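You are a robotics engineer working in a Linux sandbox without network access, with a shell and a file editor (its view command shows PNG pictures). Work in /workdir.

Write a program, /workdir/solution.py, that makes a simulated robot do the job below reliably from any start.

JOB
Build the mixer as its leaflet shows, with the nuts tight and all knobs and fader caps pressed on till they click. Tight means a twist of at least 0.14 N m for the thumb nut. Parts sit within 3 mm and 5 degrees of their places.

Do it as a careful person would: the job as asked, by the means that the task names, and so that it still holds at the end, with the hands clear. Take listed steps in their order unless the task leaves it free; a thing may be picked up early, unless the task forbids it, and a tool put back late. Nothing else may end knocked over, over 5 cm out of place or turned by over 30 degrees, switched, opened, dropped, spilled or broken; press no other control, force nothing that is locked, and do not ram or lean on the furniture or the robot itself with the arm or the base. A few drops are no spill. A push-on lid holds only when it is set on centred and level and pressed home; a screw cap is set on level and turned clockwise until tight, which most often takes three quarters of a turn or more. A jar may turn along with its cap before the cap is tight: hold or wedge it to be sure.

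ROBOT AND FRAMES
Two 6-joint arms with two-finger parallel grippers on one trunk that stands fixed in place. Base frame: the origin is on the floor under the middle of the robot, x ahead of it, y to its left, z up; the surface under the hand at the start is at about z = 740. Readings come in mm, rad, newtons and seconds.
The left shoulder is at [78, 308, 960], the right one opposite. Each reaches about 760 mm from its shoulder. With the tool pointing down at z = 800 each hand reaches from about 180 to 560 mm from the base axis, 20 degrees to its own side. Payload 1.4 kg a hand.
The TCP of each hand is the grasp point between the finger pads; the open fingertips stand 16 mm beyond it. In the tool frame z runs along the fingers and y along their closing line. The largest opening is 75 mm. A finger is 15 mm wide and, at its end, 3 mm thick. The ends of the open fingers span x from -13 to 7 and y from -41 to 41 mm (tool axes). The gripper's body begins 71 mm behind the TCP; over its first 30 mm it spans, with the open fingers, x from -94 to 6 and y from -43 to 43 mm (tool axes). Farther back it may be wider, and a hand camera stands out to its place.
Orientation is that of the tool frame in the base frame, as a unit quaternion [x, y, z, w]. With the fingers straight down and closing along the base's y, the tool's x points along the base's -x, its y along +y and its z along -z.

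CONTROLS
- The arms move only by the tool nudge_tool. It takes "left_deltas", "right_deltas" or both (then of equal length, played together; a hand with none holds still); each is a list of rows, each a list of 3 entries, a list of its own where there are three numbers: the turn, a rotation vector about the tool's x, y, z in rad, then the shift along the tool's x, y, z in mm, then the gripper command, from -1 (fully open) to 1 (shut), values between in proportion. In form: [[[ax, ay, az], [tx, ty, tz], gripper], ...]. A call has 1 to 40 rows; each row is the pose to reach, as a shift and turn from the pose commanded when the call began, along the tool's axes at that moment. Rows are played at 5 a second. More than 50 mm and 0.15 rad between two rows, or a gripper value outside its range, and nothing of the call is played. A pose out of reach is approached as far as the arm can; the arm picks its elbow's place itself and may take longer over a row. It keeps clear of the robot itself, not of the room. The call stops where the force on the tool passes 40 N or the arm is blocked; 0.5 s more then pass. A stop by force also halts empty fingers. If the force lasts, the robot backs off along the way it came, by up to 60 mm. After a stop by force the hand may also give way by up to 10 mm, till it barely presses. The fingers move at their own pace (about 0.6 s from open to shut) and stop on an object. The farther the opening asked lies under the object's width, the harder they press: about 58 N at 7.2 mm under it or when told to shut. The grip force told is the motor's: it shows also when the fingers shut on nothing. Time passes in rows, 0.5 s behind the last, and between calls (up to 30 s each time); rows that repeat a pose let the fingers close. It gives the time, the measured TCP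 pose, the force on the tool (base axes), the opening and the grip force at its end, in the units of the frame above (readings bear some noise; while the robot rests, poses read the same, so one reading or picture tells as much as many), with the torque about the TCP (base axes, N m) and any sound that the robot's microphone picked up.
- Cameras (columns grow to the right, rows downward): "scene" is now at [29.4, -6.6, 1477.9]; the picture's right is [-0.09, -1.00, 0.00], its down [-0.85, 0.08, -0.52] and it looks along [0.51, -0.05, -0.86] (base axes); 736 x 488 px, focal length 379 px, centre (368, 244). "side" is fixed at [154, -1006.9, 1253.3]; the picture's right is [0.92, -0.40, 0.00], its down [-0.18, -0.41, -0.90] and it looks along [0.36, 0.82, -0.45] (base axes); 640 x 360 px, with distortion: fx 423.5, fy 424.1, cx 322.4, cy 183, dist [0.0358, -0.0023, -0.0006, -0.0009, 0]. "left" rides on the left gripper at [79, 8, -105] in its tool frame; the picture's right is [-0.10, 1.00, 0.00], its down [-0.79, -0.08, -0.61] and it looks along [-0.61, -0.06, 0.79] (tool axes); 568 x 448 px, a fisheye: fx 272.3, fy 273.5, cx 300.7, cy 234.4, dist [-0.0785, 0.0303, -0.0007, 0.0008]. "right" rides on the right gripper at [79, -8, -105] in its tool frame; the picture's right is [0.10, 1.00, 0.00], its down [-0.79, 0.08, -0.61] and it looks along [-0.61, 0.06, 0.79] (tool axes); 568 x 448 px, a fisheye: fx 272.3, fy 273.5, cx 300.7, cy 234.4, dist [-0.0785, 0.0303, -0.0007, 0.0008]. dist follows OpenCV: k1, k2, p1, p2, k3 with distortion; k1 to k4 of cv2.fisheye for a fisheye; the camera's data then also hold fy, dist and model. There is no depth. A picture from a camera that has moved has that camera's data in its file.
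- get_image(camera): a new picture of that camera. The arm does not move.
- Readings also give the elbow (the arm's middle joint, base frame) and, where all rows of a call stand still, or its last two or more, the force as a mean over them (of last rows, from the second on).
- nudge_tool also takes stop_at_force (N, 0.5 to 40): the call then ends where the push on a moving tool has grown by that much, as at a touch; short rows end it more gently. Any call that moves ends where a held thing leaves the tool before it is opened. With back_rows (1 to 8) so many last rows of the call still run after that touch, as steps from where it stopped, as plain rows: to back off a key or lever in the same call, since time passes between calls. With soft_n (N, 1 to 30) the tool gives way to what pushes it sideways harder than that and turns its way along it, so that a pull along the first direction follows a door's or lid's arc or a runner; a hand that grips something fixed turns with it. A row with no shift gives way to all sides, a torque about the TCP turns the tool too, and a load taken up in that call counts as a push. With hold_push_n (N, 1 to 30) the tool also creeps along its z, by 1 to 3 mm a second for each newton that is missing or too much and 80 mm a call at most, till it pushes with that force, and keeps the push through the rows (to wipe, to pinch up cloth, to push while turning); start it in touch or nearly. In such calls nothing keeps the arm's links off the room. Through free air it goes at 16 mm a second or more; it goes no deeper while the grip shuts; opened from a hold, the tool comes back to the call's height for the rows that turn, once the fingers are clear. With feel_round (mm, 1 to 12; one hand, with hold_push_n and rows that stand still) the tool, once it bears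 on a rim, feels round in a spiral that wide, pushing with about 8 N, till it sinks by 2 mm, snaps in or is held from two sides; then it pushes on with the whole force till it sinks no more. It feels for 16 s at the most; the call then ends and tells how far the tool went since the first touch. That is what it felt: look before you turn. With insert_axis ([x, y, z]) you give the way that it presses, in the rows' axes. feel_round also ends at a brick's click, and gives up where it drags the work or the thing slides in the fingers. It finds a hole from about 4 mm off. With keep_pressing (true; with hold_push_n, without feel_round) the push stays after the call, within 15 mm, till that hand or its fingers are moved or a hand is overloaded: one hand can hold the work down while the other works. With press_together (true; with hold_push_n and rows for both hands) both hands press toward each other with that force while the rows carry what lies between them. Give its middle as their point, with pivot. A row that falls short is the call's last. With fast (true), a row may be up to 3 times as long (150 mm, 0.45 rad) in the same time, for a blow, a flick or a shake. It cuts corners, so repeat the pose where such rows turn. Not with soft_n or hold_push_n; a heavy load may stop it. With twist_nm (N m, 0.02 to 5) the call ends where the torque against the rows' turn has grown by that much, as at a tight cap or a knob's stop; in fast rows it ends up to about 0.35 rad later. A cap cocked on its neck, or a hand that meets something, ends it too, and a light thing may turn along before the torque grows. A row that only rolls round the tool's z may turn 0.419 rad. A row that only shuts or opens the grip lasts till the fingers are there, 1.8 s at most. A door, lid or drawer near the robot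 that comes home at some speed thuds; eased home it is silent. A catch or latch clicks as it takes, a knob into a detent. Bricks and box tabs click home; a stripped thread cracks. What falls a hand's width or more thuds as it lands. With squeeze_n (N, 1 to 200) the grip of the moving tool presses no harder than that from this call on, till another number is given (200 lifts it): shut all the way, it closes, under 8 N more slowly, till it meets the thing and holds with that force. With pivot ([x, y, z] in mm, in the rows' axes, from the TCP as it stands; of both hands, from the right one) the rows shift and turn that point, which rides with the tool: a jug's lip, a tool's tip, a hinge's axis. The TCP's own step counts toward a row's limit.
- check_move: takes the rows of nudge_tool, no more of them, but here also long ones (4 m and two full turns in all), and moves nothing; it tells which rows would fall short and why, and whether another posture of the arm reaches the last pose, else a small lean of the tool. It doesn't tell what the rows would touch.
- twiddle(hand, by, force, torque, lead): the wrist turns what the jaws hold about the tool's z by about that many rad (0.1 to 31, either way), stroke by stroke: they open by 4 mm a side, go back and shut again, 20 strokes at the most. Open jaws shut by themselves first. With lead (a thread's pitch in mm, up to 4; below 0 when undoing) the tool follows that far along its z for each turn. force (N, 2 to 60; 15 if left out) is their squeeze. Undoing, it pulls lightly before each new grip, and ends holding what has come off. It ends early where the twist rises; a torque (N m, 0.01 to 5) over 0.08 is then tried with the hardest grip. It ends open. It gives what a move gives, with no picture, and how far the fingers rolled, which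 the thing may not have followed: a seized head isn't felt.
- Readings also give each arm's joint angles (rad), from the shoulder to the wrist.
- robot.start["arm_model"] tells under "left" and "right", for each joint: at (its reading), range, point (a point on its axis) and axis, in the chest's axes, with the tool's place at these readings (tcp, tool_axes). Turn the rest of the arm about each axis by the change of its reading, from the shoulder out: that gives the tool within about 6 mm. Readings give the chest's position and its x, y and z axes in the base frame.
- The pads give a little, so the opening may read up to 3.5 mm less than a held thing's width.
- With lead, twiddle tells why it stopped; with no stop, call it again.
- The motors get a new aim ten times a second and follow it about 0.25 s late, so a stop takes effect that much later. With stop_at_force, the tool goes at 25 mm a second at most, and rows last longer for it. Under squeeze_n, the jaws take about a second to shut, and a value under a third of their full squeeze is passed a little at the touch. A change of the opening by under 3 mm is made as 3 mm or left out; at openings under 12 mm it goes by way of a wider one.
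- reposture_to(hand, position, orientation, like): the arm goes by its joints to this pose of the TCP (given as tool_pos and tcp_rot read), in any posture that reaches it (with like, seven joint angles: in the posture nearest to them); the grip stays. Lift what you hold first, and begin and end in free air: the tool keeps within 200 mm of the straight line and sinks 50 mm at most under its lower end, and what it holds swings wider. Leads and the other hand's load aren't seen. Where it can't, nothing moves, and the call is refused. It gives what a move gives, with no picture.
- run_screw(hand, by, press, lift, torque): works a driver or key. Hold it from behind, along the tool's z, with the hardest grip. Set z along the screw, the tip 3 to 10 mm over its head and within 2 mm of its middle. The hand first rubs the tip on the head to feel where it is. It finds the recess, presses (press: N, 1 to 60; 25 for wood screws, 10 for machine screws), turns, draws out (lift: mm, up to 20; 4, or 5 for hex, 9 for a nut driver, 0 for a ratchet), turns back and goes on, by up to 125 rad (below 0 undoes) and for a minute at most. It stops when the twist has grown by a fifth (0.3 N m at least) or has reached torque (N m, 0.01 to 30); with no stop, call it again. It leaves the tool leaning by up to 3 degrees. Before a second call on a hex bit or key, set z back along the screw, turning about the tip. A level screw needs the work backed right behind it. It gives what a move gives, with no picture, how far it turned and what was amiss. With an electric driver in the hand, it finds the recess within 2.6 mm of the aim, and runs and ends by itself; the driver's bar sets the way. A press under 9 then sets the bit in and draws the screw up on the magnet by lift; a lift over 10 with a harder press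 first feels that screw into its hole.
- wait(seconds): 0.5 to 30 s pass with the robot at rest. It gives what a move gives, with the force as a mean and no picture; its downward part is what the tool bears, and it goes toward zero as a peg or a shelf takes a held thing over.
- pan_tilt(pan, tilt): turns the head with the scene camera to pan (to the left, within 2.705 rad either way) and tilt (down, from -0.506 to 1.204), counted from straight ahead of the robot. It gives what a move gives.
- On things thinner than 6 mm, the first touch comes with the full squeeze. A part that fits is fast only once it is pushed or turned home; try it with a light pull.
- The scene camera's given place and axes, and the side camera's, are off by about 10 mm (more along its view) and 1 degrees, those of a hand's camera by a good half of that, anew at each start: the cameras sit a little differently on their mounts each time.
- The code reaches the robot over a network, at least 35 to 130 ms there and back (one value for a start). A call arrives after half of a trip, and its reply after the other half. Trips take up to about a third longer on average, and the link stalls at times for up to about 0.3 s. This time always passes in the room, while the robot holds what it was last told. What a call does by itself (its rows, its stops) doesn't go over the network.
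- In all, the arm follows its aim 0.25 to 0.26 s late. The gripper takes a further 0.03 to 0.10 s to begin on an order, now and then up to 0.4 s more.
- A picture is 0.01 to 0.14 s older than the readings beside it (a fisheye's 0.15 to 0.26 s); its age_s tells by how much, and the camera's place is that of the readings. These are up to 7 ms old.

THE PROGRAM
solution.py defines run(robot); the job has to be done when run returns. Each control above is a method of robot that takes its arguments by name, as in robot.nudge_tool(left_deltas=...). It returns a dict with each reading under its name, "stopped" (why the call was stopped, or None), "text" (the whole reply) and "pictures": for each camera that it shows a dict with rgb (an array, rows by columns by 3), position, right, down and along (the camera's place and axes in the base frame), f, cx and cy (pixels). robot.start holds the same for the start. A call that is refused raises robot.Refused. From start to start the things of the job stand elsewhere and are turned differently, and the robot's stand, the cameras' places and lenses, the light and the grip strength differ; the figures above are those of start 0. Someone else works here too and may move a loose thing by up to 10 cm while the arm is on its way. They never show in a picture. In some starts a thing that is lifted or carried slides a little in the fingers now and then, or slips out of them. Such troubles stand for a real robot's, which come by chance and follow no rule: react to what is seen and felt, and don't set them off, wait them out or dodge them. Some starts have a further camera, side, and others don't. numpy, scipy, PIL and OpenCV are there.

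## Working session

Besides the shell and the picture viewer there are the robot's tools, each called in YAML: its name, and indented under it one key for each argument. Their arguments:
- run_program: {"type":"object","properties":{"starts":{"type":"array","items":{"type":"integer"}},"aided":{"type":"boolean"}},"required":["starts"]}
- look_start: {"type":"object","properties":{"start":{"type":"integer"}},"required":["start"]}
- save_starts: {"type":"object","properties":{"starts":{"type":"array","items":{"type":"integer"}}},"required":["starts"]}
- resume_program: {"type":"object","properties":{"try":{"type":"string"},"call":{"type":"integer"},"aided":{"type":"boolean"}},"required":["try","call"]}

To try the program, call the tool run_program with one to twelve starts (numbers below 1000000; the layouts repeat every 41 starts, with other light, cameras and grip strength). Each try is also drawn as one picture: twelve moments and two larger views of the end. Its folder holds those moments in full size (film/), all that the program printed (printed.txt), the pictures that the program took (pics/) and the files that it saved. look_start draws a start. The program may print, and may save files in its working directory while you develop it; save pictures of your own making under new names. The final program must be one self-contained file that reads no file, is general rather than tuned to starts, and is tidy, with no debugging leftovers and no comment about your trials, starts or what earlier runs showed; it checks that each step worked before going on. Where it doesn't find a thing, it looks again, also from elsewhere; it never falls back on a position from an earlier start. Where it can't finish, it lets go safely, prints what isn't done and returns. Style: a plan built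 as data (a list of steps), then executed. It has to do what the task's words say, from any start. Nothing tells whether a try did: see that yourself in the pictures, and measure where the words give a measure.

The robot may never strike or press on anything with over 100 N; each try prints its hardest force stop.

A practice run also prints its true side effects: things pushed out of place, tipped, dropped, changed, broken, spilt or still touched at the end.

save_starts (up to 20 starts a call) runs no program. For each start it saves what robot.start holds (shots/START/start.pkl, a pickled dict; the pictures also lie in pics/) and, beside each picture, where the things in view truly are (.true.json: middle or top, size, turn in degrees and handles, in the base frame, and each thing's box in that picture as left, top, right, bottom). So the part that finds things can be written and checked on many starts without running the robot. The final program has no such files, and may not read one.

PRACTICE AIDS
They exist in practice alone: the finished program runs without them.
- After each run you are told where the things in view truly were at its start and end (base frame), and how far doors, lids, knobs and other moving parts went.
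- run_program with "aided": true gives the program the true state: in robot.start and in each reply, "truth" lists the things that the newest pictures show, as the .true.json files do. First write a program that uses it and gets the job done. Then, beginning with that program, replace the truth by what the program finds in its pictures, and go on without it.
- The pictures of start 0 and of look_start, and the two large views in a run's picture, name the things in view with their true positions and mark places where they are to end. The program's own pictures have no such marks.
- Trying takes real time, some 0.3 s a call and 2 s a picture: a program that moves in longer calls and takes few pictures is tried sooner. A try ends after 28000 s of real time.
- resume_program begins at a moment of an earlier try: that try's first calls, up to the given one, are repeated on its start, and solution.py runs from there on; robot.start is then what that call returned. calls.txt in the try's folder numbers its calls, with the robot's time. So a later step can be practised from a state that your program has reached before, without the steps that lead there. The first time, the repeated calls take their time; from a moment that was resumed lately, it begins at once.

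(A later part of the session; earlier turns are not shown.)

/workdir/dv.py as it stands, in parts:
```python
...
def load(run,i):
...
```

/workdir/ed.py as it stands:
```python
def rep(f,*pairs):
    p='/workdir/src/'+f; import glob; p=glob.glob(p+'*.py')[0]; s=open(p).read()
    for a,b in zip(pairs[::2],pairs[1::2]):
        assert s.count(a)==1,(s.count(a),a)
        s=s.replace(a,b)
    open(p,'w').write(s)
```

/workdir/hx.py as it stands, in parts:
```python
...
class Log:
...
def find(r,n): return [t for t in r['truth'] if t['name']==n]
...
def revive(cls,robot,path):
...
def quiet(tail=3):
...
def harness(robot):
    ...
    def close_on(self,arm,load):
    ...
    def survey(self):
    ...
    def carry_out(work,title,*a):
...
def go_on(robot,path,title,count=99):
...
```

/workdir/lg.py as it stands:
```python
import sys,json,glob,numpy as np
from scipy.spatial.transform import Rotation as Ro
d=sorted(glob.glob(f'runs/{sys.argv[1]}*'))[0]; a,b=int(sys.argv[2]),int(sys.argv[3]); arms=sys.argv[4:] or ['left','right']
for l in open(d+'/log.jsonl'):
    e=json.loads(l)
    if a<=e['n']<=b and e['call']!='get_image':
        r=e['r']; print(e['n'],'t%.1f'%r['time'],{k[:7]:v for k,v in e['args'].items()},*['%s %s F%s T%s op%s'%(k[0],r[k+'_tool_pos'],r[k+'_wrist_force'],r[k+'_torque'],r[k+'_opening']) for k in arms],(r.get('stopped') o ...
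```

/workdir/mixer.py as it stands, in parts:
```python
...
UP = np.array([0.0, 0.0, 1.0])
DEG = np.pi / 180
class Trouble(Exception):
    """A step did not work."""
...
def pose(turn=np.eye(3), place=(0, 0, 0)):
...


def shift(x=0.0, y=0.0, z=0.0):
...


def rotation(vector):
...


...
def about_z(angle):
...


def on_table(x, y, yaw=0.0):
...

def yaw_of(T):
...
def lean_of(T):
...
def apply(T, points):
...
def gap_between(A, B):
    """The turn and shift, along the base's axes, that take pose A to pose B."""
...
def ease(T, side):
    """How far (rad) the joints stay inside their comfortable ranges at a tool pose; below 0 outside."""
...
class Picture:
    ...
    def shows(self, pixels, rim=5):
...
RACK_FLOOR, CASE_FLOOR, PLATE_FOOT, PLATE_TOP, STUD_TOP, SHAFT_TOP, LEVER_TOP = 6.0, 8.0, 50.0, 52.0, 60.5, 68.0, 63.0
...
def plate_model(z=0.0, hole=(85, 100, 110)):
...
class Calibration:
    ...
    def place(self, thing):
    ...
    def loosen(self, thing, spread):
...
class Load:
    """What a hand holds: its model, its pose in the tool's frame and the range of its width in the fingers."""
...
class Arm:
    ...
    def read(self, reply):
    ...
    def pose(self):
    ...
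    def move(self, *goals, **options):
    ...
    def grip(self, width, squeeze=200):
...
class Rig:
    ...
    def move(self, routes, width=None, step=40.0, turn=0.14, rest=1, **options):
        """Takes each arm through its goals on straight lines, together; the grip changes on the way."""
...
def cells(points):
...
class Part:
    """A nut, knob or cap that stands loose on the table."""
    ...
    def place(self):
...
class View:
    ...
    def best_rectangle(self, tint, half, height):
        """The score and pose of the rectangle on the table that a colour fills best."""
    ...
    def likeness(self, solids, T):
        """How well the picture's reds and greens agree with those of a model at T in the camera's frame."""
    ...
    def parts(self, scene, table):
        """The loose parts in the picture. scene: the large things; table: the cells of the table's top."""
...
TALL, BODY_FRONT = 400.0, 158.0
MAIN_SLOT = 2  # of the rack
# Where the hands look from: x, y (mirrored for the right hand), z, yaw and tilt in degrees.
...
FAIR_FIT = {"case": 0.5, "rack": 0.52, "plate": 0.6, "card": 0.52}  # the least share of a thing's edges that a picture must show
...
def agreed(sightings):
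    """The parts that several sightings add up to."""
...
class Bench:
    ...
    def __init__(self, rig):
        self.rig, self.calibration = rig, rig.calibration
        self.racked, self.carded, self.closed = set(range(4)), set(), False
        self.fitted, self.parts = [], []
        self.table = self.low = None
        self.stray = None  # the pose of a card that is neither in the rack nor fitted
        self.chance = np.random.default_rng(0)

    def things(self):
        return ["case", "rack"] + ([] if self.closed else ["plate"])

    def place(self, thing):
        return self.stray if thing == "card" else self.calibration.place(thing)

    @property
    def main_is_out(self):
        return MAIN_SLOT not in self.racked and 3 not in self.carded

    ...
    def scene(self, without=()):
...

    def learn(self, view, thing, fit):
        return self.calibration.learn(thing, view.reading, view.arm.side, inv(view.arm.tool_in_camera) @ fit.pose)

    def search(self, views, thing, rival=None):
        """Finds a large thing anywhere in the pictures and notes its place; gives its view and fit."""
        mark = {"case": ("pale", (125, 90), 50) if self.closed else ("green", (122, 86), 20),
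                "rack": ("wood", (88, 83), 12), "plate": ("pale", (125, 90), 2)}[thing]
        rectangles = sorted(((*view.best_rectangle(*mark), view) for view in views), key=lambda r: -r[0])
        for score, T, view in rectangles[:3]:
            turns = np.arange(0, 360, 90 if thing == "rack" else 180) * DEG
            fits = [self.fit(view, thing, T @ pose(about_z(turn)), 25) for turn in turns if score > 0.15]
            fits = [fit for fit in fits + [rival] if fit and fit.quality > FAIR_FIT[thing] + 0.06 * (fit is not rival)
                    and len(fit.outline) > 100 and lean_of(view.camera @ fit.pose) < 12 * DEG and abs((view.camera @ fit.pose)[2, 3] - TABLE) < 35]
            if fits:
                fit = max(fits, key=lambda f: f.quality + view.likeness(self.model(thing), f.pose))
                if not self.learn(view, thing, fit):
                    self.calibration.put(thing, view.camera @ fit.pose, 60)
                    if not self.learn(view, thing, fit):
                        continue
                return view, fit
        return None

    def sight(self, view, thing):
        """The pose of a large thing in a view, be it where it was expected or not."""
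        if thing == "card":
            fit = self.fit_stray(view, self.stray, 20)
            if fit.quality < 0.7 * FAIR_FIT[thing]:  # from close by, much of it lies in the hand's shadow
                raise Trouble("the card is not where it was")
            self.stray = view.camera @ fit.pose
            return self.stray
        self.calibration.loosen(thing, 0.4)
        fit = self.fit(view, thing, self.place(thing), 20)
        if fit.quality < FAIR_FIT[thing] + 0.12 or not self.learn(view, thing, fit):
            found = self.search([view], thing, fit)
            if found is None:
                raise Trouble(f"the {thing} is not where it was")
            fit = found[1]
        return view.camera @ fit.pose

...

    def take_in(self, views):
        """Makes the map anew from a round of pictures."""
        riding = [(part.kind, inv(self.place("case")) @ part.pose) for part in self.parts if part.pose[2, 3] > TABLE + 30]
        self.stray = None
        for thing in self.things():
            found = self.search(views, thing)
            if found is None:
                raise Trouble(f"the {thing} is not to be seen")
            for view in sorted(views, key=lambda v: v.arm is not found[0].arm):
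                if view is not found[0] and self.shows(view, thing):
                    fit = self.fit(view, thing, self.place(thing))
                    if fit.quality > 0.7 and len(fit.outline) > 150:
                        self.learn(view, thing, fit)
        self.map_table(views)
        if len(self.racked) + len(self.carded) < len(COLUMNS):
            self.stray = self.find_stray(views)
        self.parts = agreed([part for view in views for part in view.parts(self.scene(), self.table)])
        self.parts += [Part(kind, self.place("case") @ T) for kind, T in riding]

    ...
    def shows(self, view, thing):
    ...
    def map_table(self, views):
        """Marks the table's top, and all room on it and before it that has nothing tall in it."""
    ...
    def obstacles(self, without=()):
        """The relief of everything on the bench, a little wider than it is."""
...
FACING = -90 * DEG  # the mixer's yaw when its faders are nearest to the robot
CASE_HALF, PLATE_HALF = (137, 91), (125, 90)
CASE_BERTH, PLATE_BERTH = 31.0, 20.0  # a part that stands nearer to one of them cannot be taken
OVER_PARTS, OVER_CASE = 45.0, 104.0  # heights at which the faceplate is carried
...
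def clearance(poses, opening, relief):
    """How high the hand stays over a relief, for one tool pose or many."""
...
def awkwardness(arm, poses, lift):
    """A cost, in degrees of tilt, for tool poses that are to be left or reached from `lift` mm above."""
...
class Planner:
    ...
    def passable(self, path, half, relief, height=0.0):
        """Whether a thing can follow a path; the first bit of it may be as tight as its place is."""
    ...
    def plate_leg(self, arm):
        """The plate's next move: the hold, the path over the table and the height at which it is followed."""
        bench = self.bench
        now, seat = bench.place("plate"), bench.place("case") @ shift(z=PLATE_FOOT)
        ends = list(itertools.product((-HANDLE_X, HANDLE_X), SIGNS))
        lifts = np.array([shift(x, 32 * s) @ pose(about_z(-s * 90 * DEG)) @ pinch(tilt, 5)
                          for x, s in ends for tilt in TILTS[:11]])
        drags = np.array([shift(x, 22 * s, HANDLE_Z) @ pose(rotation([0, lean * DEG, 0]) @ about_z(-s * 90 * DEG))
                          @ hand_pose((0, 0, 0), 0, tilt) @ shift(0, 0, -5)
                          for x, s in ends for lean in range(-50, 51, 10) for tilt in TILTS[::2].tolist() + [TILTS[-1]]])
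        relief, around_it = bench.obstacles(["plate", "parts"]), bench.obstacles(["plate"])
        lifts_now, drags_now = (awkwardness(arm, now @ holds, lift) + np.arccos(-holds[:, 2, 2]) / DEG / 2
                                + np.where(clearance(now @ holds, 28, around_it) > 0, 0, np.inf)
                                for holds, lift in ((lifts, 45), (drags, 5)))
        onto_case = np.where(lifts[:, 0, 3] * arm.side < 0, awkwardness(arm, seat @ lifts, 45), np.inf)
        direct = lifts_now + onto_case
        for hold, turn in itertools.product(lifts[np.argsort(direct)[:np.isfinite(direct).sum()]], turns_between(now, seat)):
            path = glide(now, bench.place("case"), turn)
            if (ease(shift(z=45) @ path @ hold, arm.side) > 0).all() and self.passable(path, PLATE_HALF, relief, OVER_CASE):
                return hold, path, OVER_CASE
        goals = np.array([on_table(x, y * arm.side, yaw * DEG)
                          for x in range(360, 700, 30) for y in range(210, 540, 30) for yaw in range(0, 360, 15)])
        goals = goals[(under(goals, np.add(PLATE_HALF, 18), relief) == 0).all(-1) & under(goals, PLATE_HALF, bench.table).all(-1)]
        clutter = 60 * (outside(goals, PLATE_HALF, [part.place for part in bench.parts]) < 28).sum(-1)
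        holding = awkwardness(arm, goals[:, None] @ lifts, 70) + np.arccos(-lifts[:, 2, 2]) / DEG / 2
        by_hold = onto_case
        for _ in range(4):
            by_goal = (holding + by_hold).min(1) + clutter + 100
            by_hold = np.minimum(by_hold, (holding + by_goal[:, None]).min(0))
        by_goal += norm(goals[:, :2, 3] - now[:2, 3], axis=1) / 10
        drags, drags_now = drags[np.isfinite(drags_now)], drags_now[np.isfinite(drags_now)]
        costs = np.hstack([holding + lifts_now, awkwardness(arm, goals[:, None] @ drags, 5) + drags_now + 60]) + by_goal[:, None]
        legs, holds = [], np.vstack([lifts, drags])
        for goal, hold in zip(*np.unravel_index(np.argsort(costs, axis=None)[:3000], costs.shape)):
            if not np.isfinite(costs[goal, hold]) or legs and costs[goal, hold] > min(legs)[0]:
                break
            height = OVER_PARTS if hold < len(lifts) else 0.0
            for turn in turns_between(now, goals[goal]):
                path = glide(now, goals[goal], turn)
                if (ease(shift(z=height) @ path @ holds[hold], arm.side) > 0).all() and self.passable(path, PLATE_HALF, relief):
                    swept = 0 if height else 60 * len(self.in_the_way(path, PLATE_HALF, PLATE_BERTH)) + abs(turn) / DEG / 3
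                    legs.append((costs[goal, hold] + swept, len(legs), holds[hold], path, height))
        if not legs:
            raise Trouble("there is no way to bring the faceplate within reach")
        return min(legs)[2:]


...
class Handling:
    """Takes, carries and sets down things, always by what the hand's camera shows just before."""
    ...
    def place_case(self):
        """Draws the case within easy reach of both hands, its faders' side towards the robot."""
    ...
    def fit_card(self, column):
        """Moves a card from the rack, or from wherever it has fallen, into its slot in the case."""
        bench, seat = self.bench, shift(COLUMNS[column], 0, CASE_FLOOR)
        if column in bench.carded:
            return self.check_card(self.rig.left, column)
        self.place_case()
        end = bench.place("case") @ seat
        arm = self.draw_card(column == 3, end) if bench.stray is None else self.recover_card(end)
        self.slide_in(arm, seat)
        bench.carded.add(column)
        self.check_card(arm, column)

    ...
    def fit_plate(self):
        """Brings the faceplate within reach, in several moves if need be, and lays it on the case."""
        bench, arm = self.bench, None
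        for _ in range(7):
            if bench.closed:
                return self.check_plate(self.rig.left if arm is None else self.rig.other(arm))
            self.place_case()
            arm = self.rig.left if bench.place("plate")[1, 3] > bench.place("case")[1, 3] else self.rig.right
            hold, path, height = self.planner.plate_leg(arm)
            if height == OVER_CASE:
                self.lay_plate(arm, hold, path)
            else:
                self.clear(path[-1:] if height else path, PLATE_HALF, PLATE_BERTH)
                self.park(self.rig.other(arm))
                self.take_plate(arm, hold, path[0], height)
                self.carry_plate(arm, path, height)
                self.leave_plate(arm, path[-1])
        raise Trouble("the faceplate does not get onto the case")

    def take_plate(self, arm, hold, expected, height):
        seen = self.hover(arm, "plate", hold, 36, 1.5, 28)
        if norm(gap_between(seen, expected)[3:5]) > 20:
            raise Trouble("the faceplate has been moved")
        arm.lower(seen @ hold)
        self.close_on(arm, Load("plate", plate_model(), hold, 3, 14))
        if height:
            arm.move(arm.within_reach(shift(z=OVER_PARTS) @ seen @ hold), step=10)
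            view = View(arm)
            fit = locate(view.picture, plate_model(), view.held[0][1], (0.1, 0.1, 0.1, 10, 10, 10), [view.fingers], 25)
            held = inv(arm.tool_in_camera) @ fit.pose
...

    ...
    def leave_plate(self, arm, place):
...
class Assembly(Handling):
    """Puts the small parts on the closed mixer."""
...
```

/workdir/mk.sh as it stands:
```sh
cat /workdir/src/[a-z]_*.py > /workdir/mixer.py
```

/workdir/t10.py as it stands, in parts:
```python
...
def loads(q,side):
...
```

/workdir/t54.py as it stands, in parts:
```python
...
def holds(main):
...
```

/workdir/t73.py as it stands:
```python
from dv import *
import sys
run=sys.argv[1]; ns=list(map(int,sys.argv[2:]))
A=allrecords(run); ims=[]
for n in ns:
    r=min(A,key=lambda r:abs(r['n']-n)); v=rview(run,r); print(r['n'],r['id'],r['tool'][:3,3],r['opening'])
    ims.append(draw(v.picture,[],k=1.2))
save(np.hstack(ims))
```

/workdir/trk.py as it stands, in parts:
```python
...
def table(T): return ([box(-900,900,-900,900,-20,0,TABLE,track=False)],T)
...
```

```bash
cd /workdir; grep -v "    see " runs/059_start92/out.txt | awk '/STEP faceplate/{f=1} f{print}' | cut -c1-200 | head -12; grep "SURVEY #23" runs/059_start92/out.txt | cut -c1-400; python3 - <<'E'
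import json
for l in open('runs/059_start92/log.jsonl'):
    d=json.loads(l)
    if 258<=d['n']<=272:
        r=d['r']; ts=[t for t in r.get('truth') or [] if 'faceplate' in t['name']]
        print(d['n'],d['call'][:5],r.get('right_opening'),r.get('right_tool_pos'),[(t['centre'],t['yaw'],t.get('tilt')) for t in ts],r.get('extra'))
E
python3 t73.py 059_start92 265 292 286 | tail -3
```

```text
STEP faceplate #255 t379
[256-260] hover R(op28.0) plate (111.0,-36.3,22.5;90.0) 36 1.50 28 -> (668.8,-348.0,739.8;-117.9)
[256-264] take_plate R(op10.1) (111.0,-36.3,22.5;90.0) (669.3,-348.6,740.0;-117.9) 104.00 -> 
    #268 stopped in row 14 (right hand): the held thing left the tool; the commanded pose is now the measured one
[255-268] lay_plate RAISED Trouble('the plate slipped out of the right hand')
faceplate: the plate slipped out of the right hand
[268-270] free_hands -> 
faceplate: the plate is not to be seen
[292-293] free_hands -> 
faceplate: the plate is not to be seen
[315-315] free_hands -> 
faceplate: the plate is not to be seen
258 get_i None None [([673.0, -339.0, 758.0], -117.0, 0)] ['taken']
259 nudge 28.0 [592.7, -424.4, 801.6] [([673.0, -339.0, 758.0], -117.0, 0)] []
260 get_i None None [([673.0, -339.0, 758.0], -117.0, 0)] ['taken']
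261 nudge 28.0 [592.4, -424.1, 765.3] [([673.0, -339.0, 758.0], -117.0, 0)] []
262 nudge 10.1 [592.3, -424.2, 765.2] [([673.0, -339.0, 758.0], -117.0, 0)] []
263 nudge 10.1 [584.7, -426.7, 802.3] [([665.0, -342.0, 782.0], -118.0, 6)] []
264 get_i None None [([665.0, -342.0, 782.0], -118.0, 6)] ['taken']
265 get_i None None [([666.0, -342.0, 782.0], -118.0, 6)] ['taken']
266 nudge 10.1 [584.5, -428.3, 862.6] [([666.0, -341.0, 847.0], -117.0, 3)] []
267 nudge 10.1 [590.4, -426.9, 868.5] [([672.0, -340.0, 857.0], -117.0, 1)] []
268 nudge 0.0 [529.8, -320.0, 873.1] [([603.0, -278.0, 768.0], -112.0, 7)] []
269 nudge 0.0 [529.9, -319.9, 873.2] [([603.0, -278.0, 768.0], -112.0, 7)] []
270 nudge 0.0 [343.9, -403.4, 953.9] [([603.0, -278.0, 768.0], -112.0, 7)] []
271 nudge 0.0 [386.7, -58.2, 956.1] [([603.0, -278.0, 768.0], -112.0, 7)] []
272 get_i None None [([603.0, -278.0, 768.0], -112.0, 7)] ['taken']
265 303 [388.49 117.94 915.89] 74.5
291 331 [ 365.   -391.05  963.75] 0.0
285 325 [ 389.89 -324.36  981.52] 0.0
```

View /workdir/runs/059_start92/film.png

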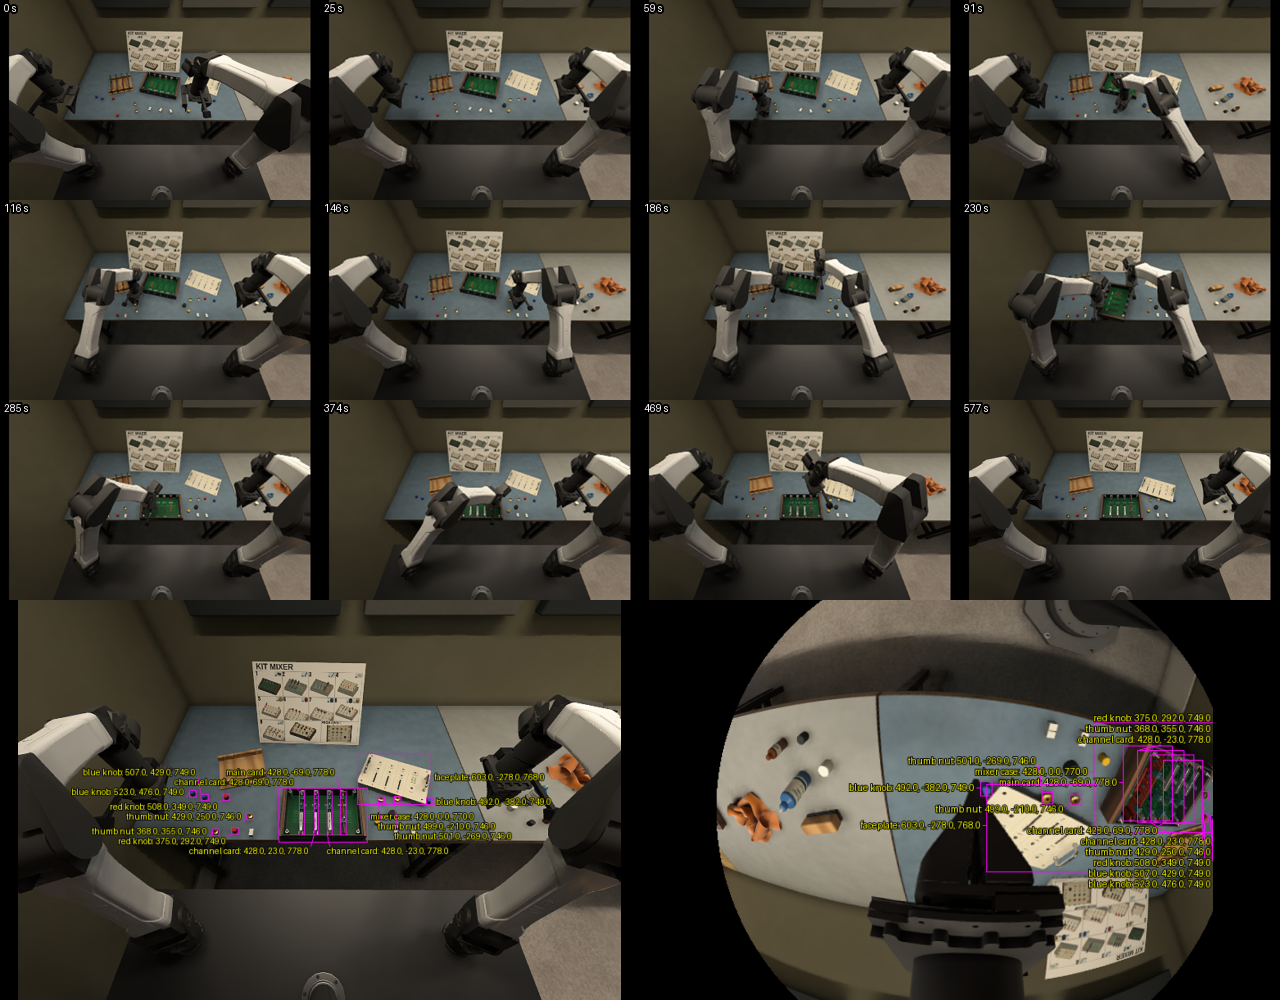

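```bash
cd /workdir; grep -l "slipped out" runs/*/out.txt runs/*/printed.txt 2>/dev/null; cat > t86.py <<'E'
import json,glob,numpy as np,os
for f in sorted(glob.glob('runs/*/out.txt')):
    if 'slipped out' not in open(f).read() or not os.path.exists(f.replace('out.txt','log.jsonl')): continue
    L=[json.loads(l) for l in open(f.replace('out.txt','log.jsonl'))]
    for i,d in enumerate(L):
        if 'left the tool' in (d['r'].get('stopped') or ''):
            s='left' if 'left hand' in d['r']['stopped'] else 'right'
            N=[x for x in L[max(i-14,0):i+1] if x['call']=='nudge_tool']
            k=max([j for j,x in enumerate(N[:-1]) if x['r'][s+'_gripper_force']<15]+[0])+1
            print(f.split('/')[1],d['n'],s,d['r']['stopped'][:18],[(x['r']['time'],np.round(x['r'][s+'_tool_pos']).astype(int).tolist(),x['r'][s+'_opening']) for x in (N[k],N[-2],N[-1])])
E
python3 t86.py | cut -c1-220
```

```text
runs/030_start1/out.txt
runs/037_start8/out.txt
runs/039_start20/out.txt
runs/049_start50/out.txt
runs/059_start92/out.txt
030_start1 208 right stopped in row 4 ( [(336.9, [492, -392, 759], 10.0), (338.8, [492, -394, 799], 10.2), (341.5, [492, -390, 842], 0.0)]
037_start8 229 left stopped in row 7 ( [(343.4, [529, 380, 788], 9.2), (343.4, [529, 380, 788], 9.2), (345.7, [528, 381, 850], 0.0)]
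039_start20 133 right stopped in row 4 ( [(219.9, [471, -68, 808], 5.0), (223.2, [438, -81, 812], 5.0), (225.2, [389, -100, 816], 0.0)]
039_start20 245 left stopped in row 1 ( [(412.9, [589, 261, 841], 0.0), (411.9, [588, 261, 839], 0.0), (412.9, [589, 261, 841], 0.0)]
049_start50 315 left stopped in row 2 ( [(485.9, [532, 588, 784], 4.8), (498.0, [525, 587, 780], 3.3), (499.3, [518, 586, 774], 0.0)]
059_start92 268 right stopped in row 14  [(390.5, [592, -424, 765], 10.1), (395.3, [590, -427, 868], 10.1), (399.2, [530, -320, 873], 0.0)]
```

```bash
cd /workdir; sed -n 1,22p src/a_geometry.py; grep -n "def levelled" -A4 src/a_geometry.py; grep -n "def locate" -A16 src/b_vision.py; grep -n "def likely_poses" -A6 src/b_vision.py
```

```text
"""Builds the kit mixer: cards, faceplate, thumb nuts, knobs and fader caps.

Lengths are in mm and angles in rad. Poses are 4 x 4 matrices in the robot's base frame unless a
name says otherwise. The hand cameras fit outline models of the parts to their pictures; the same
fits calibrate the arms, and every grasp and fit is steered and checked by them.
"""
import copy
import functools
import itertools

import cv2
import numpy as np
from numpy.linalg import inv, norm
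from scipy.spatial.transform import Rotation

TABLE = 740.0
UP = np.array([0.0, 0.0, 1.0])
DEG = np.pi / 180


class Trouble(Exception):
    """A step did not work."""
62:def levelled(T):
63-    return pose(about_z(yaw_of(T)), T[:3, 3])
64-
65-
66-def wrap(angle, period=2 * np.pi):
257:def locate(picture, solids, guess, spread, others=(), slide=40, roll=6 * DEG, zoom=0.08, count=3):
258-    """The best fit of a model whose pose in the camera's frame is roughly known."""
259-    starts = [guess] + likely_poses(picture, solids, guess, others, slide, roll, zoom, count)
260-    return max((Fit(picture, solids, guess, spread, others, start) for start in starts), key=lambda fit: fit.merit)
261-
262-
223:def likely_poses(picture, solids, T, others, slide, roll, zoom, count):
224-    """Poses near T whose outlines match best when slid (px), rolled and zoomed in the picture."""
225-    outline = Outline(picture, solids, T, others, 5.0)
226-    if len(outline) < 8:
227-        return []
228-    outline.keep(np.random.default_rng(0).permutation(len(outline))[:300])
229-    n, step, middle = len(outline), 2.5, outline.pixels.mean(0)
```

```bash
cd /workdir; cat > e.py <<'E'
from ed import rep
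rep('a','from scipy.spatial.transform','from scipy.optimize import linprog\nfrom scipy.spatial.transform')
rep('f','''        self.chance = np''','''        self.propped = None  # the pose of a faceplate that has fallen onto other things
        self.chance = np''',
'''        return self.stray if thing == "card" else self.calibration.place(thing)
''','''        fallen = {"card": self.stray, "plate": self.propped}.get(thing)
        return self.calibration.place(thing) if fallen is None else fallen
''',
'''    def learn(self, view, thing, fit):''','''    def find_propped(self, views):
        """The pose of a faceplate that does not lie flat on the table."""
        relief, points = self.obstacles(["plate"]), np.array([(x, y, 0) for x in range(-124, 125, 8) for y in range(-88, 89, 8)])
        trials = []
        for height in (10, 40, 70):
            rectangles = sorted(((*view.best_rectangle("pale", PLATE_HALF, height), view) for view in views), key=lambda r: -r[0])
            for _, T, view in rectangles[:2]:
                below = relief[cells(apply(T, points))] % TALL
                x, y, z = linprog((0, 0, 1), -(points + UP), -below, bounds=(None, None)).x  # the lowest plane over it all
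                for turn in (0, np.pi):
                    fit = self.fit(view, "plate", T @ pose(rotation(np.arctan([y, -x, 0])) @ about_z(turn), z * UP))
                    if fit.quality > FAIR_FIT["plate"] and len(fit.outline) > 100 and lean_of(view.camera @ fit.pose) < 40 * DEG:
                        trials.append((fit.quality + view.likeness(plate_model(), fit.pose), view.camera @ fit.pose))
        if not trials:
            raise Trouble("the plate is not to be seen")
        return max(trials, key=lambda trial: trial[0])[1]

    def learn(self, view, thing, fit):''',
'''("pale", (125, 90), 50) if self.closed''','''("pale", PLATE_HALF, 50) if self.closed''',
'''"plate": ("pale", (125, 90), 2)}''','''"plate": ("pale", PLATE_HALF, 2)}''',
'''        self.calibration.loosen(thing, 0.4)
''','''        if thing == "plate" and self.propped is not None:
            fit = self.fit(view, thing, self.propped, 20)
            if fit.quality < FAIR_FIT[thing]:
                raise Trouble("the plate is not where it was")
            self.propped = view.camera @ fit.pose
            return self.propped
        self.calibration.loosen(thing, 0.4)
''',
'''        self.stray = None
        for thing in self.things():
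            found = self.search(views, thing)
            if found is None:
                raise Trouble(f"the {thing} is not to be seen")
            for view in sorted(views, key=lambda v: v.arm is not found[0].arm):
                if view is not found[0] and self.shows(view, thing):
                    fit = self.fit(view, thing, self.place(thing))
                    if fit.quality > 0.7 and len(fit.outline) > 150:
                        self.learn(view, thing, fit)
        self.map_table(views)
''','''        self.stray = self.propped = None
        unseen = [thing for thing in self.things() if not self.pin_down(views, thing)]
        if "plate" in unseen and self.table is not None:
            self.propped = self.find_propped(views)  # it may well hide the case or the rack
        elif unseen:
            raise Trouble(f"the {unseen[0]} is not to be seen")
        self.map_table(views)
''',
'''    def take_in(self, views):''','''    def pin_down(self, views, thing):
        """Finds a large thing and learns from every picture that shows it well; says whether it was found."""
        found = self.search(views, thing)
        if found is None:
            return False
        for view in sorted(views, key=lambda v: v.arm is not found[0].arm):
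            if view is not found[0] and self.shows(view, thing):
                fit = self.fit(view, thing, self.place(thing))
                if fit.quality > 0.7 and len(fit.outline) > 150:
                    self.learn(view, thing, fit)
        return True

    def take_in(self, views):''',
'''MAIN_SLOT = 2''','''CASE_HALF, PLATE_HALF = (137, 91), (125, 90)
MAIN_SLOT = 2''')
rep('g','''CASE_HALF, PLATE_HALF = (137, 91), (125, 90)
''','',
'''        now, seat = bench.place("plate"), bench.place("case") @ shift(z=PLATE_FOOT)
''','''        lying, seat, flat = bench.place("plate"), bench.place("case") @ shift(z=PLATE_FOOT), bench.propped is None
        now = on_table(*lying[:2, 3], yaw_of(lying))
''',
'''(awkwardness(arm, now @ holds, lift) + np.arccos(-holds[:, 2, 2]) / DEG / 2
                                + np.where(clearance(now @ holds, 28, around_it) > 0, 0, np.inf)''',
'''(awkwardness(arm, lying @ holds, lift) + np.arccos(-holds[:, 2, 2]) / DEG / 2
                                + np.where(clearance(lying @ holds, 28, around_it) > 0, 0, np.inf)''',
'''[:np.isfinite(direct).sum()]]''','''[:np.isfinite(direct).sum() * flat]]''',
'''        drags, drags_now = drags[np.isfinite(drags_now)], drags_now[np.isfinite(drags_now)]
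''','''        drags, drags_now = (values[np.isfinite(drags_now) & flat] for values in (drags, drags_now))
''',
'''            height = OVER_PARTS if hold < len(lifts) else 0.0
''','''            height = (OVER_PARTS if flat else OVER_CASE) if hold < len(lifts) else 0.0
''',
'''                if (ease(shift(z=height) @ path @ holds[hold], arm.side) > 0).all() and self.passable(path, PLATE_HALF, relief):
''','''                reached = (ease(shift(z=min(height, OVER_PARTS)) @ path @ holds[hold], arm.side) > 0).all()
                if reached and self.passable(path, PLATE_HALF, relief, 0 if flat else height):
''')
rep('h','''            self.place_case()
            arm = self.rig.left if bench.place("plate")''','''            flat = bench.propped is None
            if flat:
                self.place_case()
            arm = self.rig.left if bench.place("plate")''',
'''            if height == OVER_CASE:
                self.lay_plate''','''            if flat and height == OVER_CASE:
                self.lay_plate''',
'''                self.leave_plate(arm, path[-1])
''','''                self.leave_plate(arm, path[-1])
                if not flat:
                    bench.survey()
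''','''        self.close_on(arm, Load("plate", plate_model(), hold, 3, 14))
''','''        self.close_on(arm, Load("plate", plate_model(), hold, 3, 14))
        self.bench.propped = None
''')
E
python3 e.py; sh mk.sh
cat > solution.py <<'E'
import sys; sys.path.insert(0,'/workdir')
from hx import *
def run(robot):
  with quiet(1):
    robot=harness(robot)
    w=revive(Assembly,robot,'/workdir/runs/059_start92/st_s292.pkl'); w.bench.parts=pickle.load(open('/workdir/runs/059_start92/st_255.pkl','rb'))['bench']['parts']
    for x in w.rig.arms: x.read(robot.start)
    w.bench.survey(); print(w.bench.propped)
    print(M.carry_out(w,'faceplate',Assembly.fit_plate))
E
```

```text
(no output)
```

resume_program:
  try: "059_start92"
  call: 292
  aided: true

```text
start 92: the program ran to its end; ended at 640 s after 135 calls; force stops 1, the hardest at 40 N; side effects: none; picture: runs/060_start92/film.png
truly, at the start (base frame, mm): mixer case middle [622.0, 4.0, 770.0], turned 76.0 degrees; channel card middle [627.0, 383.0, 776.0], turned -75.0 degrees; channel card middle [661.0, 255.0, 776.0], turned -75.0 degrees; channel card middle [639.0, 340.0, 776.0], turned -75.0 degrees; main card middle [650.0, 298.0, 776.0], turned -75.0 degrees; faceplate middle [673.0, -339.0, 758.0], turned -117.0 degrees; thumb nut middle [406.0, 168.0, 746.0], turned -79.0 degrees; thumb nut middle [463.0, 183.0, 746.0], turned -93.0 degrees; thumb nut middle [499.0, -210.0, 746.0], turned 146.0 degrees; thumb nut middle [501.0, -269.0, 746.0], turned -100.0 degrees; red knob middle [375.0, 292.0, 749.0], turned -67.0 degrees; red knob middle [508.0, 349.0, 749.0], turned -15.0 degrees; red knob middle [508.0, -319.0, 749.0], turned 105.0 degrees; blue knob middle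 [507.0, 429.0, 749.0], turned 22.0 degrees; blue knob middle [492.0, -382.0, 749.0], turned -76.0 degrees; blue knob middle [523.0, 476.0, 749.0], turned -145.0 degrees
truly, at the end (base frame, mm): mixer case middle [428.0, 0.0, 770.0], turned -90.0 degrees; channel card middle [428.0, 69.0, 778.0], turned -90.0 degrees; channel card middle [428.0, -23.0, 778.0], turned -90.0 degrees; channel card middle [428.0, 23.0, 778.0], turned -90.0 degrees; main card middle [428.0, -69.0, 778.0], turned -90.0 degrees; faceplate middle [428.0, 0.0, 808.0], turned -90.0 degrees; thumb nut middle [368.0, 355.0, 746.0], turned -51.0 degrees; thumb nut middle [429.0, 250.0, 746.0], turned -91.0 degrees; thumb nut middle [499.0, -210.0, 746.0], turned 146.0 degrees; thumb nut middle [501.0, -269.0, 746.0], turned -100.0 degrees; red knob middle [375.0, 292.0, 749.0], turned -67.0 degrees; red knob middle [508.0, 349.0, 749.0], turned -15.0 degrees; red knob middle [509.0, -319.0, 749.0], turned 105.0 degrees; blue knob middle [507.0, 429.0, 749.0], turned 22.0 degrees; blue knob middle [492.0, -382.0, 749.0], turned -76.0 degrees; blue knob middle [523.0, 476.0, 749.0], turned -145.0 degrees
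True
```

```bash
cd /workdir; grep -v "    see .*q0.[0-9]* [0-9]*  jump" runs/060_start92/out.txt | cut -c1-260 | tail -40
```

```text
    see plate r #22 q0.89 167 REJECTED jump [0. 0.] res [ 1.1  0.1 10.2] [ 2.8  5.9 -0.3]
    see plate r #22 q0.89 167 REJECTED jump [0. 0.] res [ 0.   0.  10.2] [2.8 5.9 0. ]
    see plate r #22 q0.99 370 REJECTED jump [0. 0.] res [-0.5 -0.7 11.2] [2.5 6.1 0.3]
    see plate r #22 q0.99 370 REJECTED jump [0. 0.] res [ 0.   0.  11.2] [ 2.5  6.1 -0. ]
    see plate r #22 q0.96 293 REJECTED jump [0. 0.] res [ 0.3  1.3 10.2] [2.6 6.3 0.1]
    see plate r #22 q0.96 293 REJECTED jump [0. 0.] res [ 0.   0.  10.2] [2.6 6.3 0. ]
SURVEY #22 case(426.1,-4.1,740.0;-90.8) rack(646.7,308.0,740.0;103.7) plate(595.6,-285.5,751.2;-112.9) nut(431,245) black(434,-248) cap(368,232) cap(371,-246) yellow(400,-190) red(512,345) nut(499,-274) nut(495,-216) red(377,290) blue(512,424) blue(486,-389) c
[[  -0.39    0.91    0.11  595.58]
 [  -0.92   -0.39   -0.04 -285.49]
 [   0.     -0.12    0.99  751.2 ]
 [   0.      0.      0.      1.  ]]
STEP faceplate #22 t446
[22-28] hover R(op28.0) plate (111.0,-34.2,22.1;90.0) 36 1.50 28 -> (595.9,-286.7,749.5;-113.0)
[22-33] take_plate R(op10.1) (111.0,-34.2,22.1;90.0) (595.6,-285.5,740.0;-112.9) 104.00 -> 
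    see plate r #41 q1.00 418 REJECTED jump [0. 0.] res [-0.5 -2.  10.1] [-0.3  2.9  0.1]
    see plate r #41 q1.00 418 REJECTED jump [0. 0.] res [-0.5 -2.  10.1] [-0.3  2.9  0.1]
    see plate r #41 q1.00 418 REJECTED jump [0. 0.] res [ 0.   0.  10.1] [-0.3  2.9 -0. ]
[36-41] leave_plate RAISED Trouble('the plate is not where it was')
faceplate: the plate is not where it was
[41-42] free_hands -> 
    see plate r #64 q0.99 280 REJECTED jump [0. 0.] res [-2.2  0.3  9.2] [-0.5  3.4  0. ]
    see plate r #64 q0.99 280 REJECTED jump [0. 0.] res [0.  0.  9.2] [-0.5  3.4  0. ]
    see plate r #64 q0.92 192 REJECTED jump [0. 0.] res [-1.2  0.7  7.2] [ 0.2  3.2 -0.2]
    see plate r #64 q0.92 192 REJECTED jump [0. 0.] res [0.  0.  7.2] [ 0.2  3.2 -0. ]
    see plate r #64 q0.94 250 REJECTED jump [0. 0.] res [1.7 0.1 9.3] [-0.1  3.3  0.2]
    see plate r #64 q0.94 250 REJECTED jump [0. 0.] res [0.  0.  9.3] [-0.1  3.3  0. ]
SURVEY #64 case(425.9,-4.5,740.0;-90.9) rack(647.0,307.5,740.0;103.6) plate(655.4,-300.6,749.3;-134.6) yellow(401,-190) black(432,-247) nut(431,246) cap(372,-246) cap(369,233) red(378,289) nut(494,-216) nut(495,-274) red(502,-327) red(512,342) blue(513,421) ca
[64-69] hover R(op28.0) plate (111.0,-34.2,22.1;90.0) 36 1.50 28 -> (656.5,-301.5,749.4;-134.6)
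[64-74] take_plate R(op10.1) (111.0,-34.2,22.1;90.0) (655.4,-300.6,740.0;-134.6) 104.00 -> 
    see plate r #82 q1.00 404  jump [-1.2 -1.2] res [ 1.9 -0.6  1.3] [-0.2 -0.9 -0. ]
[77-82] leave_plate R(op28.3) (660.0,-300.0,740.0;-180.0) -> 
    see rack l #104 q0.90 353 REJECTED jump [0. 0.] res [ 1.9 -0.  -0.6] [ -0.3  -0.3 179.9]
SURVEY #104 case(425.4,-5.3,740.0;-90.9) rack(647.2,306.8,740.0;-76.5) plate(661.7,-296.9,740.0;-180.0) cap(369,233) yellow(400,-190) red(379,287) black(432,-249) cap(370,-247) nut(431,245) red(512,343) red(503,-327) nut(493,-216) nut(497,-278) cap(367,-306) b
    see plate r #107 q1.00 393  jump [-0.5  0. ] res [0.7 0.5 0.4] [-0.2 -0.7  0. ]
    see plate r #111 q1.00 424  jump [-0.4  0.2] res [-0.2  1.1  0.2] [-0.3 -0.6  0.1]
[105-111] hover R(op28.0) plate (111.0,-30.8,21.0;0.0) 36 1.50 28 -> (660.6,-295.6,740.2;-179.8)
[105-115] take_plate R(op10.1) (111.0,-30.8,21.0;0.0) (661.7,-296.9,740.0;-180.0) 104.00 -> 
[104-134] lay_plate R(op28.3) (111.0,-30.8,21.0;0.0) path33>(425.4,-5.3,740.0;-90.9) -> 
[134-135] check_plate L(op74.5) -> 
True
```

```bash
cd /workdir; grep "SURVEY" runs/059_start92/out.txt runs/060_start92/out.txt | cut -d' ' -f2,5- | cut -c1-330; grep -n "set_down" runs/059_start92/out.txt | cut -c1-100;  sed -n '/\[73-/p;/#77/p' runs/059_start92/out.txt | cut -c1-200; python3 lg.py 059_start92 72 79 left | cut -c1-200; python3 t73.py 060_start92 41 82 >/dev/null
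```

```text
#24 plate(668.5,-345.1,740.0;-117.7) cap(421,78) yellow(400,-187) cap(401,-67) cap(411,2) nut(462,183) black(446,-163) red(510,346) nut(493,-213) red(504,-325) nut(405,168) nut(494,-271) blue(486,-386) blue(512,426) red(375,293) blue(529,474)
#22 plate(595.6,-285.5,751.2;-112.9) nut(431,245) black(434,-248) cap(368,232) cap(371,-246) yellow(400,-190) red(512,345) nut(499,-274) nut(495,-216) red(377,290) blue(512,424) blue(486,-389) cap(368,-302) nut(372,353) blue(529,472)
#64 plate(655.4,-300.6,749.3;-134.6) yellow(401,-190) black(432,-247) nut(431,246) cap(372,-246) cap(369,233) red(378,289) nut(494,-216) nut(495,-274) red(502,-327) red(512,342) blue(513,421) cap(368,-306) blue(486,-390) nut(372,352) blue(530,469)
#104 plate(661.7,-296.9,740.0;-180.0) cap(369,233) yellow(400,-190) red(379,287) black(432,-249) cap(370,-247) nut(431,245) red(512,343) red(503,-327) nut(493,-216) nut(497,-278) cap(367,-306) blue(513,422) blue(484,-389) blue(530,469) nut(372,352)
8:[30-39] set_down L(op26.2) (370.0,235.0,740.0;-90.0) -> 
10:[46-53] set_down R(op26.2) (370.0,-245.0,740.0;-90.0) -> 
12:[58-67] set_down R(op26.2) (370.0,-305.0,740.0;-90.0) -> 
15:[73-80] set_down L(op31.5) (430.0,250.0,740.0;-90.0) -> 
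17:[87-94] set_down R(op40.6) (430.0,-245.0,740.0;-90.0) -> 
19:[101-108] set_down L(op30.8) (370.0,355.0,740.0;-90.0) -> 
    #77 stopped in row 4 (left hand): the force on the tool passed its limit at 40 N (the readings are from after the stop); the commanded pose is now the mea
[73-80] set_down L(op31.5) (430.0,250.0,740.0;-90.0) -> 
72 t116.3 {'left_de': 4, 'stop_at': 20} l [463.4, 186.1, 756.6] F[-1.3, -0.2, 1.0] T[-0.01, 0.03, -0.03] op31.1 
73 t117.7 {'left_de': 3, 'squeeze': 200} l [462.6, 186.5, 756.4] F[-1.8, 0.4, 1.7] T[0.04, -0.05, 0.01] op17.8 
74 t120.2 {'left_de': 9} l [427.3, 250.1, 787.9] F[3.3, -0.5, -1.0] T[0.0, 0.03, 0.01] op17.5 
76 t122.5 {'left_de': 6, 'stop_at': 20} l [427.6, 250.5, 760.4] F[-2.0, -0.6, 1.1] T[0.0, -0.02, 0.03] op17.5 
77 t123.7 {'left_de': 4} l [427.4, 250.6, 755.9] F[0.1, -0.1, 0.3] T[-0.01, 0.0, 0.0] op17.5 stopped in row 4 (left hand): the force on the tool passed i
78 t124.9 {'left_de': 3} l [428.8, 250.5, 756.5] F[-2.6, 0.8, 0.4] T[0.0, 0.0, 0.0] op17.5 
79 t126.3 {'left_de': 3, 'squeeze': 200} l [428.9, 250.6, 756.6] F[1.1, -0.3, -0.3] T[-0.01, -0.01, -0.03] op31.5 
```

View /workdir/v/a.png

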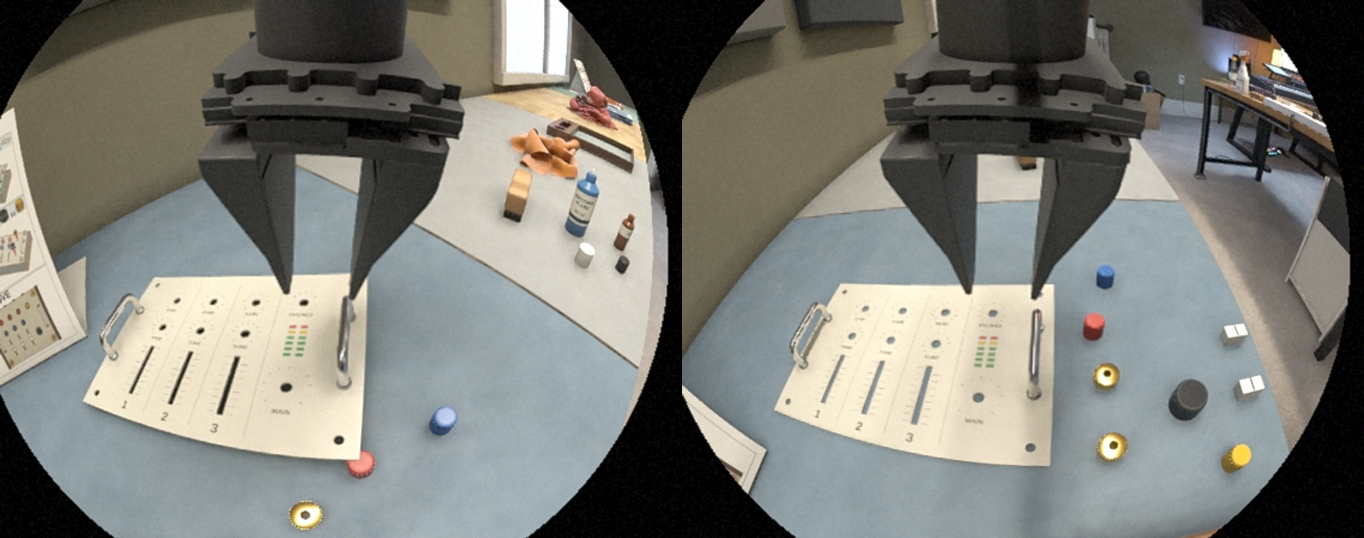

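```bash
cd /workdir; cat > e.py <<'E'
from ed import rep
rep('f','''        self.parts = agreed([part for view in views for part in view.parts(self.scene(), self.table)])
''','''        hidden = [Part(part.kind, part.pose, 0.1) for part in self.parts
                  if self.propped is not None and (abs(apply(inv(self.propped), part.pose[:3, 3])[:2]) < np.add(PLATE_HALF, 25)).all()]
        self.parts = agreed([part for view in views for part in view.parts(self.scene(), self.table)] + hidden)
''')
rep('g','''        clutter = 60 * (outside''','''        clutter = (60 if flat else 600) * (outside''')
E
python3 e.py; sh mk.sh
cat >> hx.py <<'E'
def plate_dropper(robot,fracs):
    """Practice only: opens the fingers part way along the faceplate's last path."""
    old=Handling.carry_plate; todo=list(fracs)
    def carry_plate(self,arm,path,height):
        if todo and height==OVER_CASE and norm(gap_between(path[-1],self.bench.place('case'))[3:])<20:
            fr=todo.pop(0); old(self,arm,path[:int(len(path)*fr)],height); arm.load=None; arm.grip(arm.opening+9); arm.move(arm.pose,rest=4)
            print('DROPPED #%d'%robot.n,fr,[(t['centre'],t['yaw'],t.get('tilt')) for t in find(robot.last,'faceplate')]); raise Trouble('the plate was dropped on purpose')
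        return old(self,arm,path,height)
    Handling.carry_plate=carry_plate
E
cat > solution.py <<'E'
import sys; sys.path.insert(0,'/workdir')
from hx import *
def run(robot):
  with quiet(1):
    robot=harness(robot); plate_dropper(robot,[0.62,0.8,0.97])
    go_on(robot,'/workdir/runs/059_start89/st_%d.pkl'%int([l for l in open('/workdir/runs/059_start89/out.txt') if 'STEP faceplate' in l][0].split('#')[1].split()[0]),'faceplate',1)
E
grep "STEP faceplate" runs/059_start*/out.txt
```

```text
runs/059_start85/out.txt:STEP faceplate #271 t416
runs/059_start86/out.txt:STEP faceplate #246 t377
runs/059_start87/out.txt:STEP faceplate #290 t432
runs/059_start88/out.txt:STEP faceplate #274 t434
runs/059_start89/out.txt:STEP faceplate #201 t298
runs/059_start90/out.txt:STEP faceplate #244 t387
runs/059_start92/out.txt:STEP faceplate #255 t379
runs/059_start93/out.txt:STEP faceplate #293 t420
```

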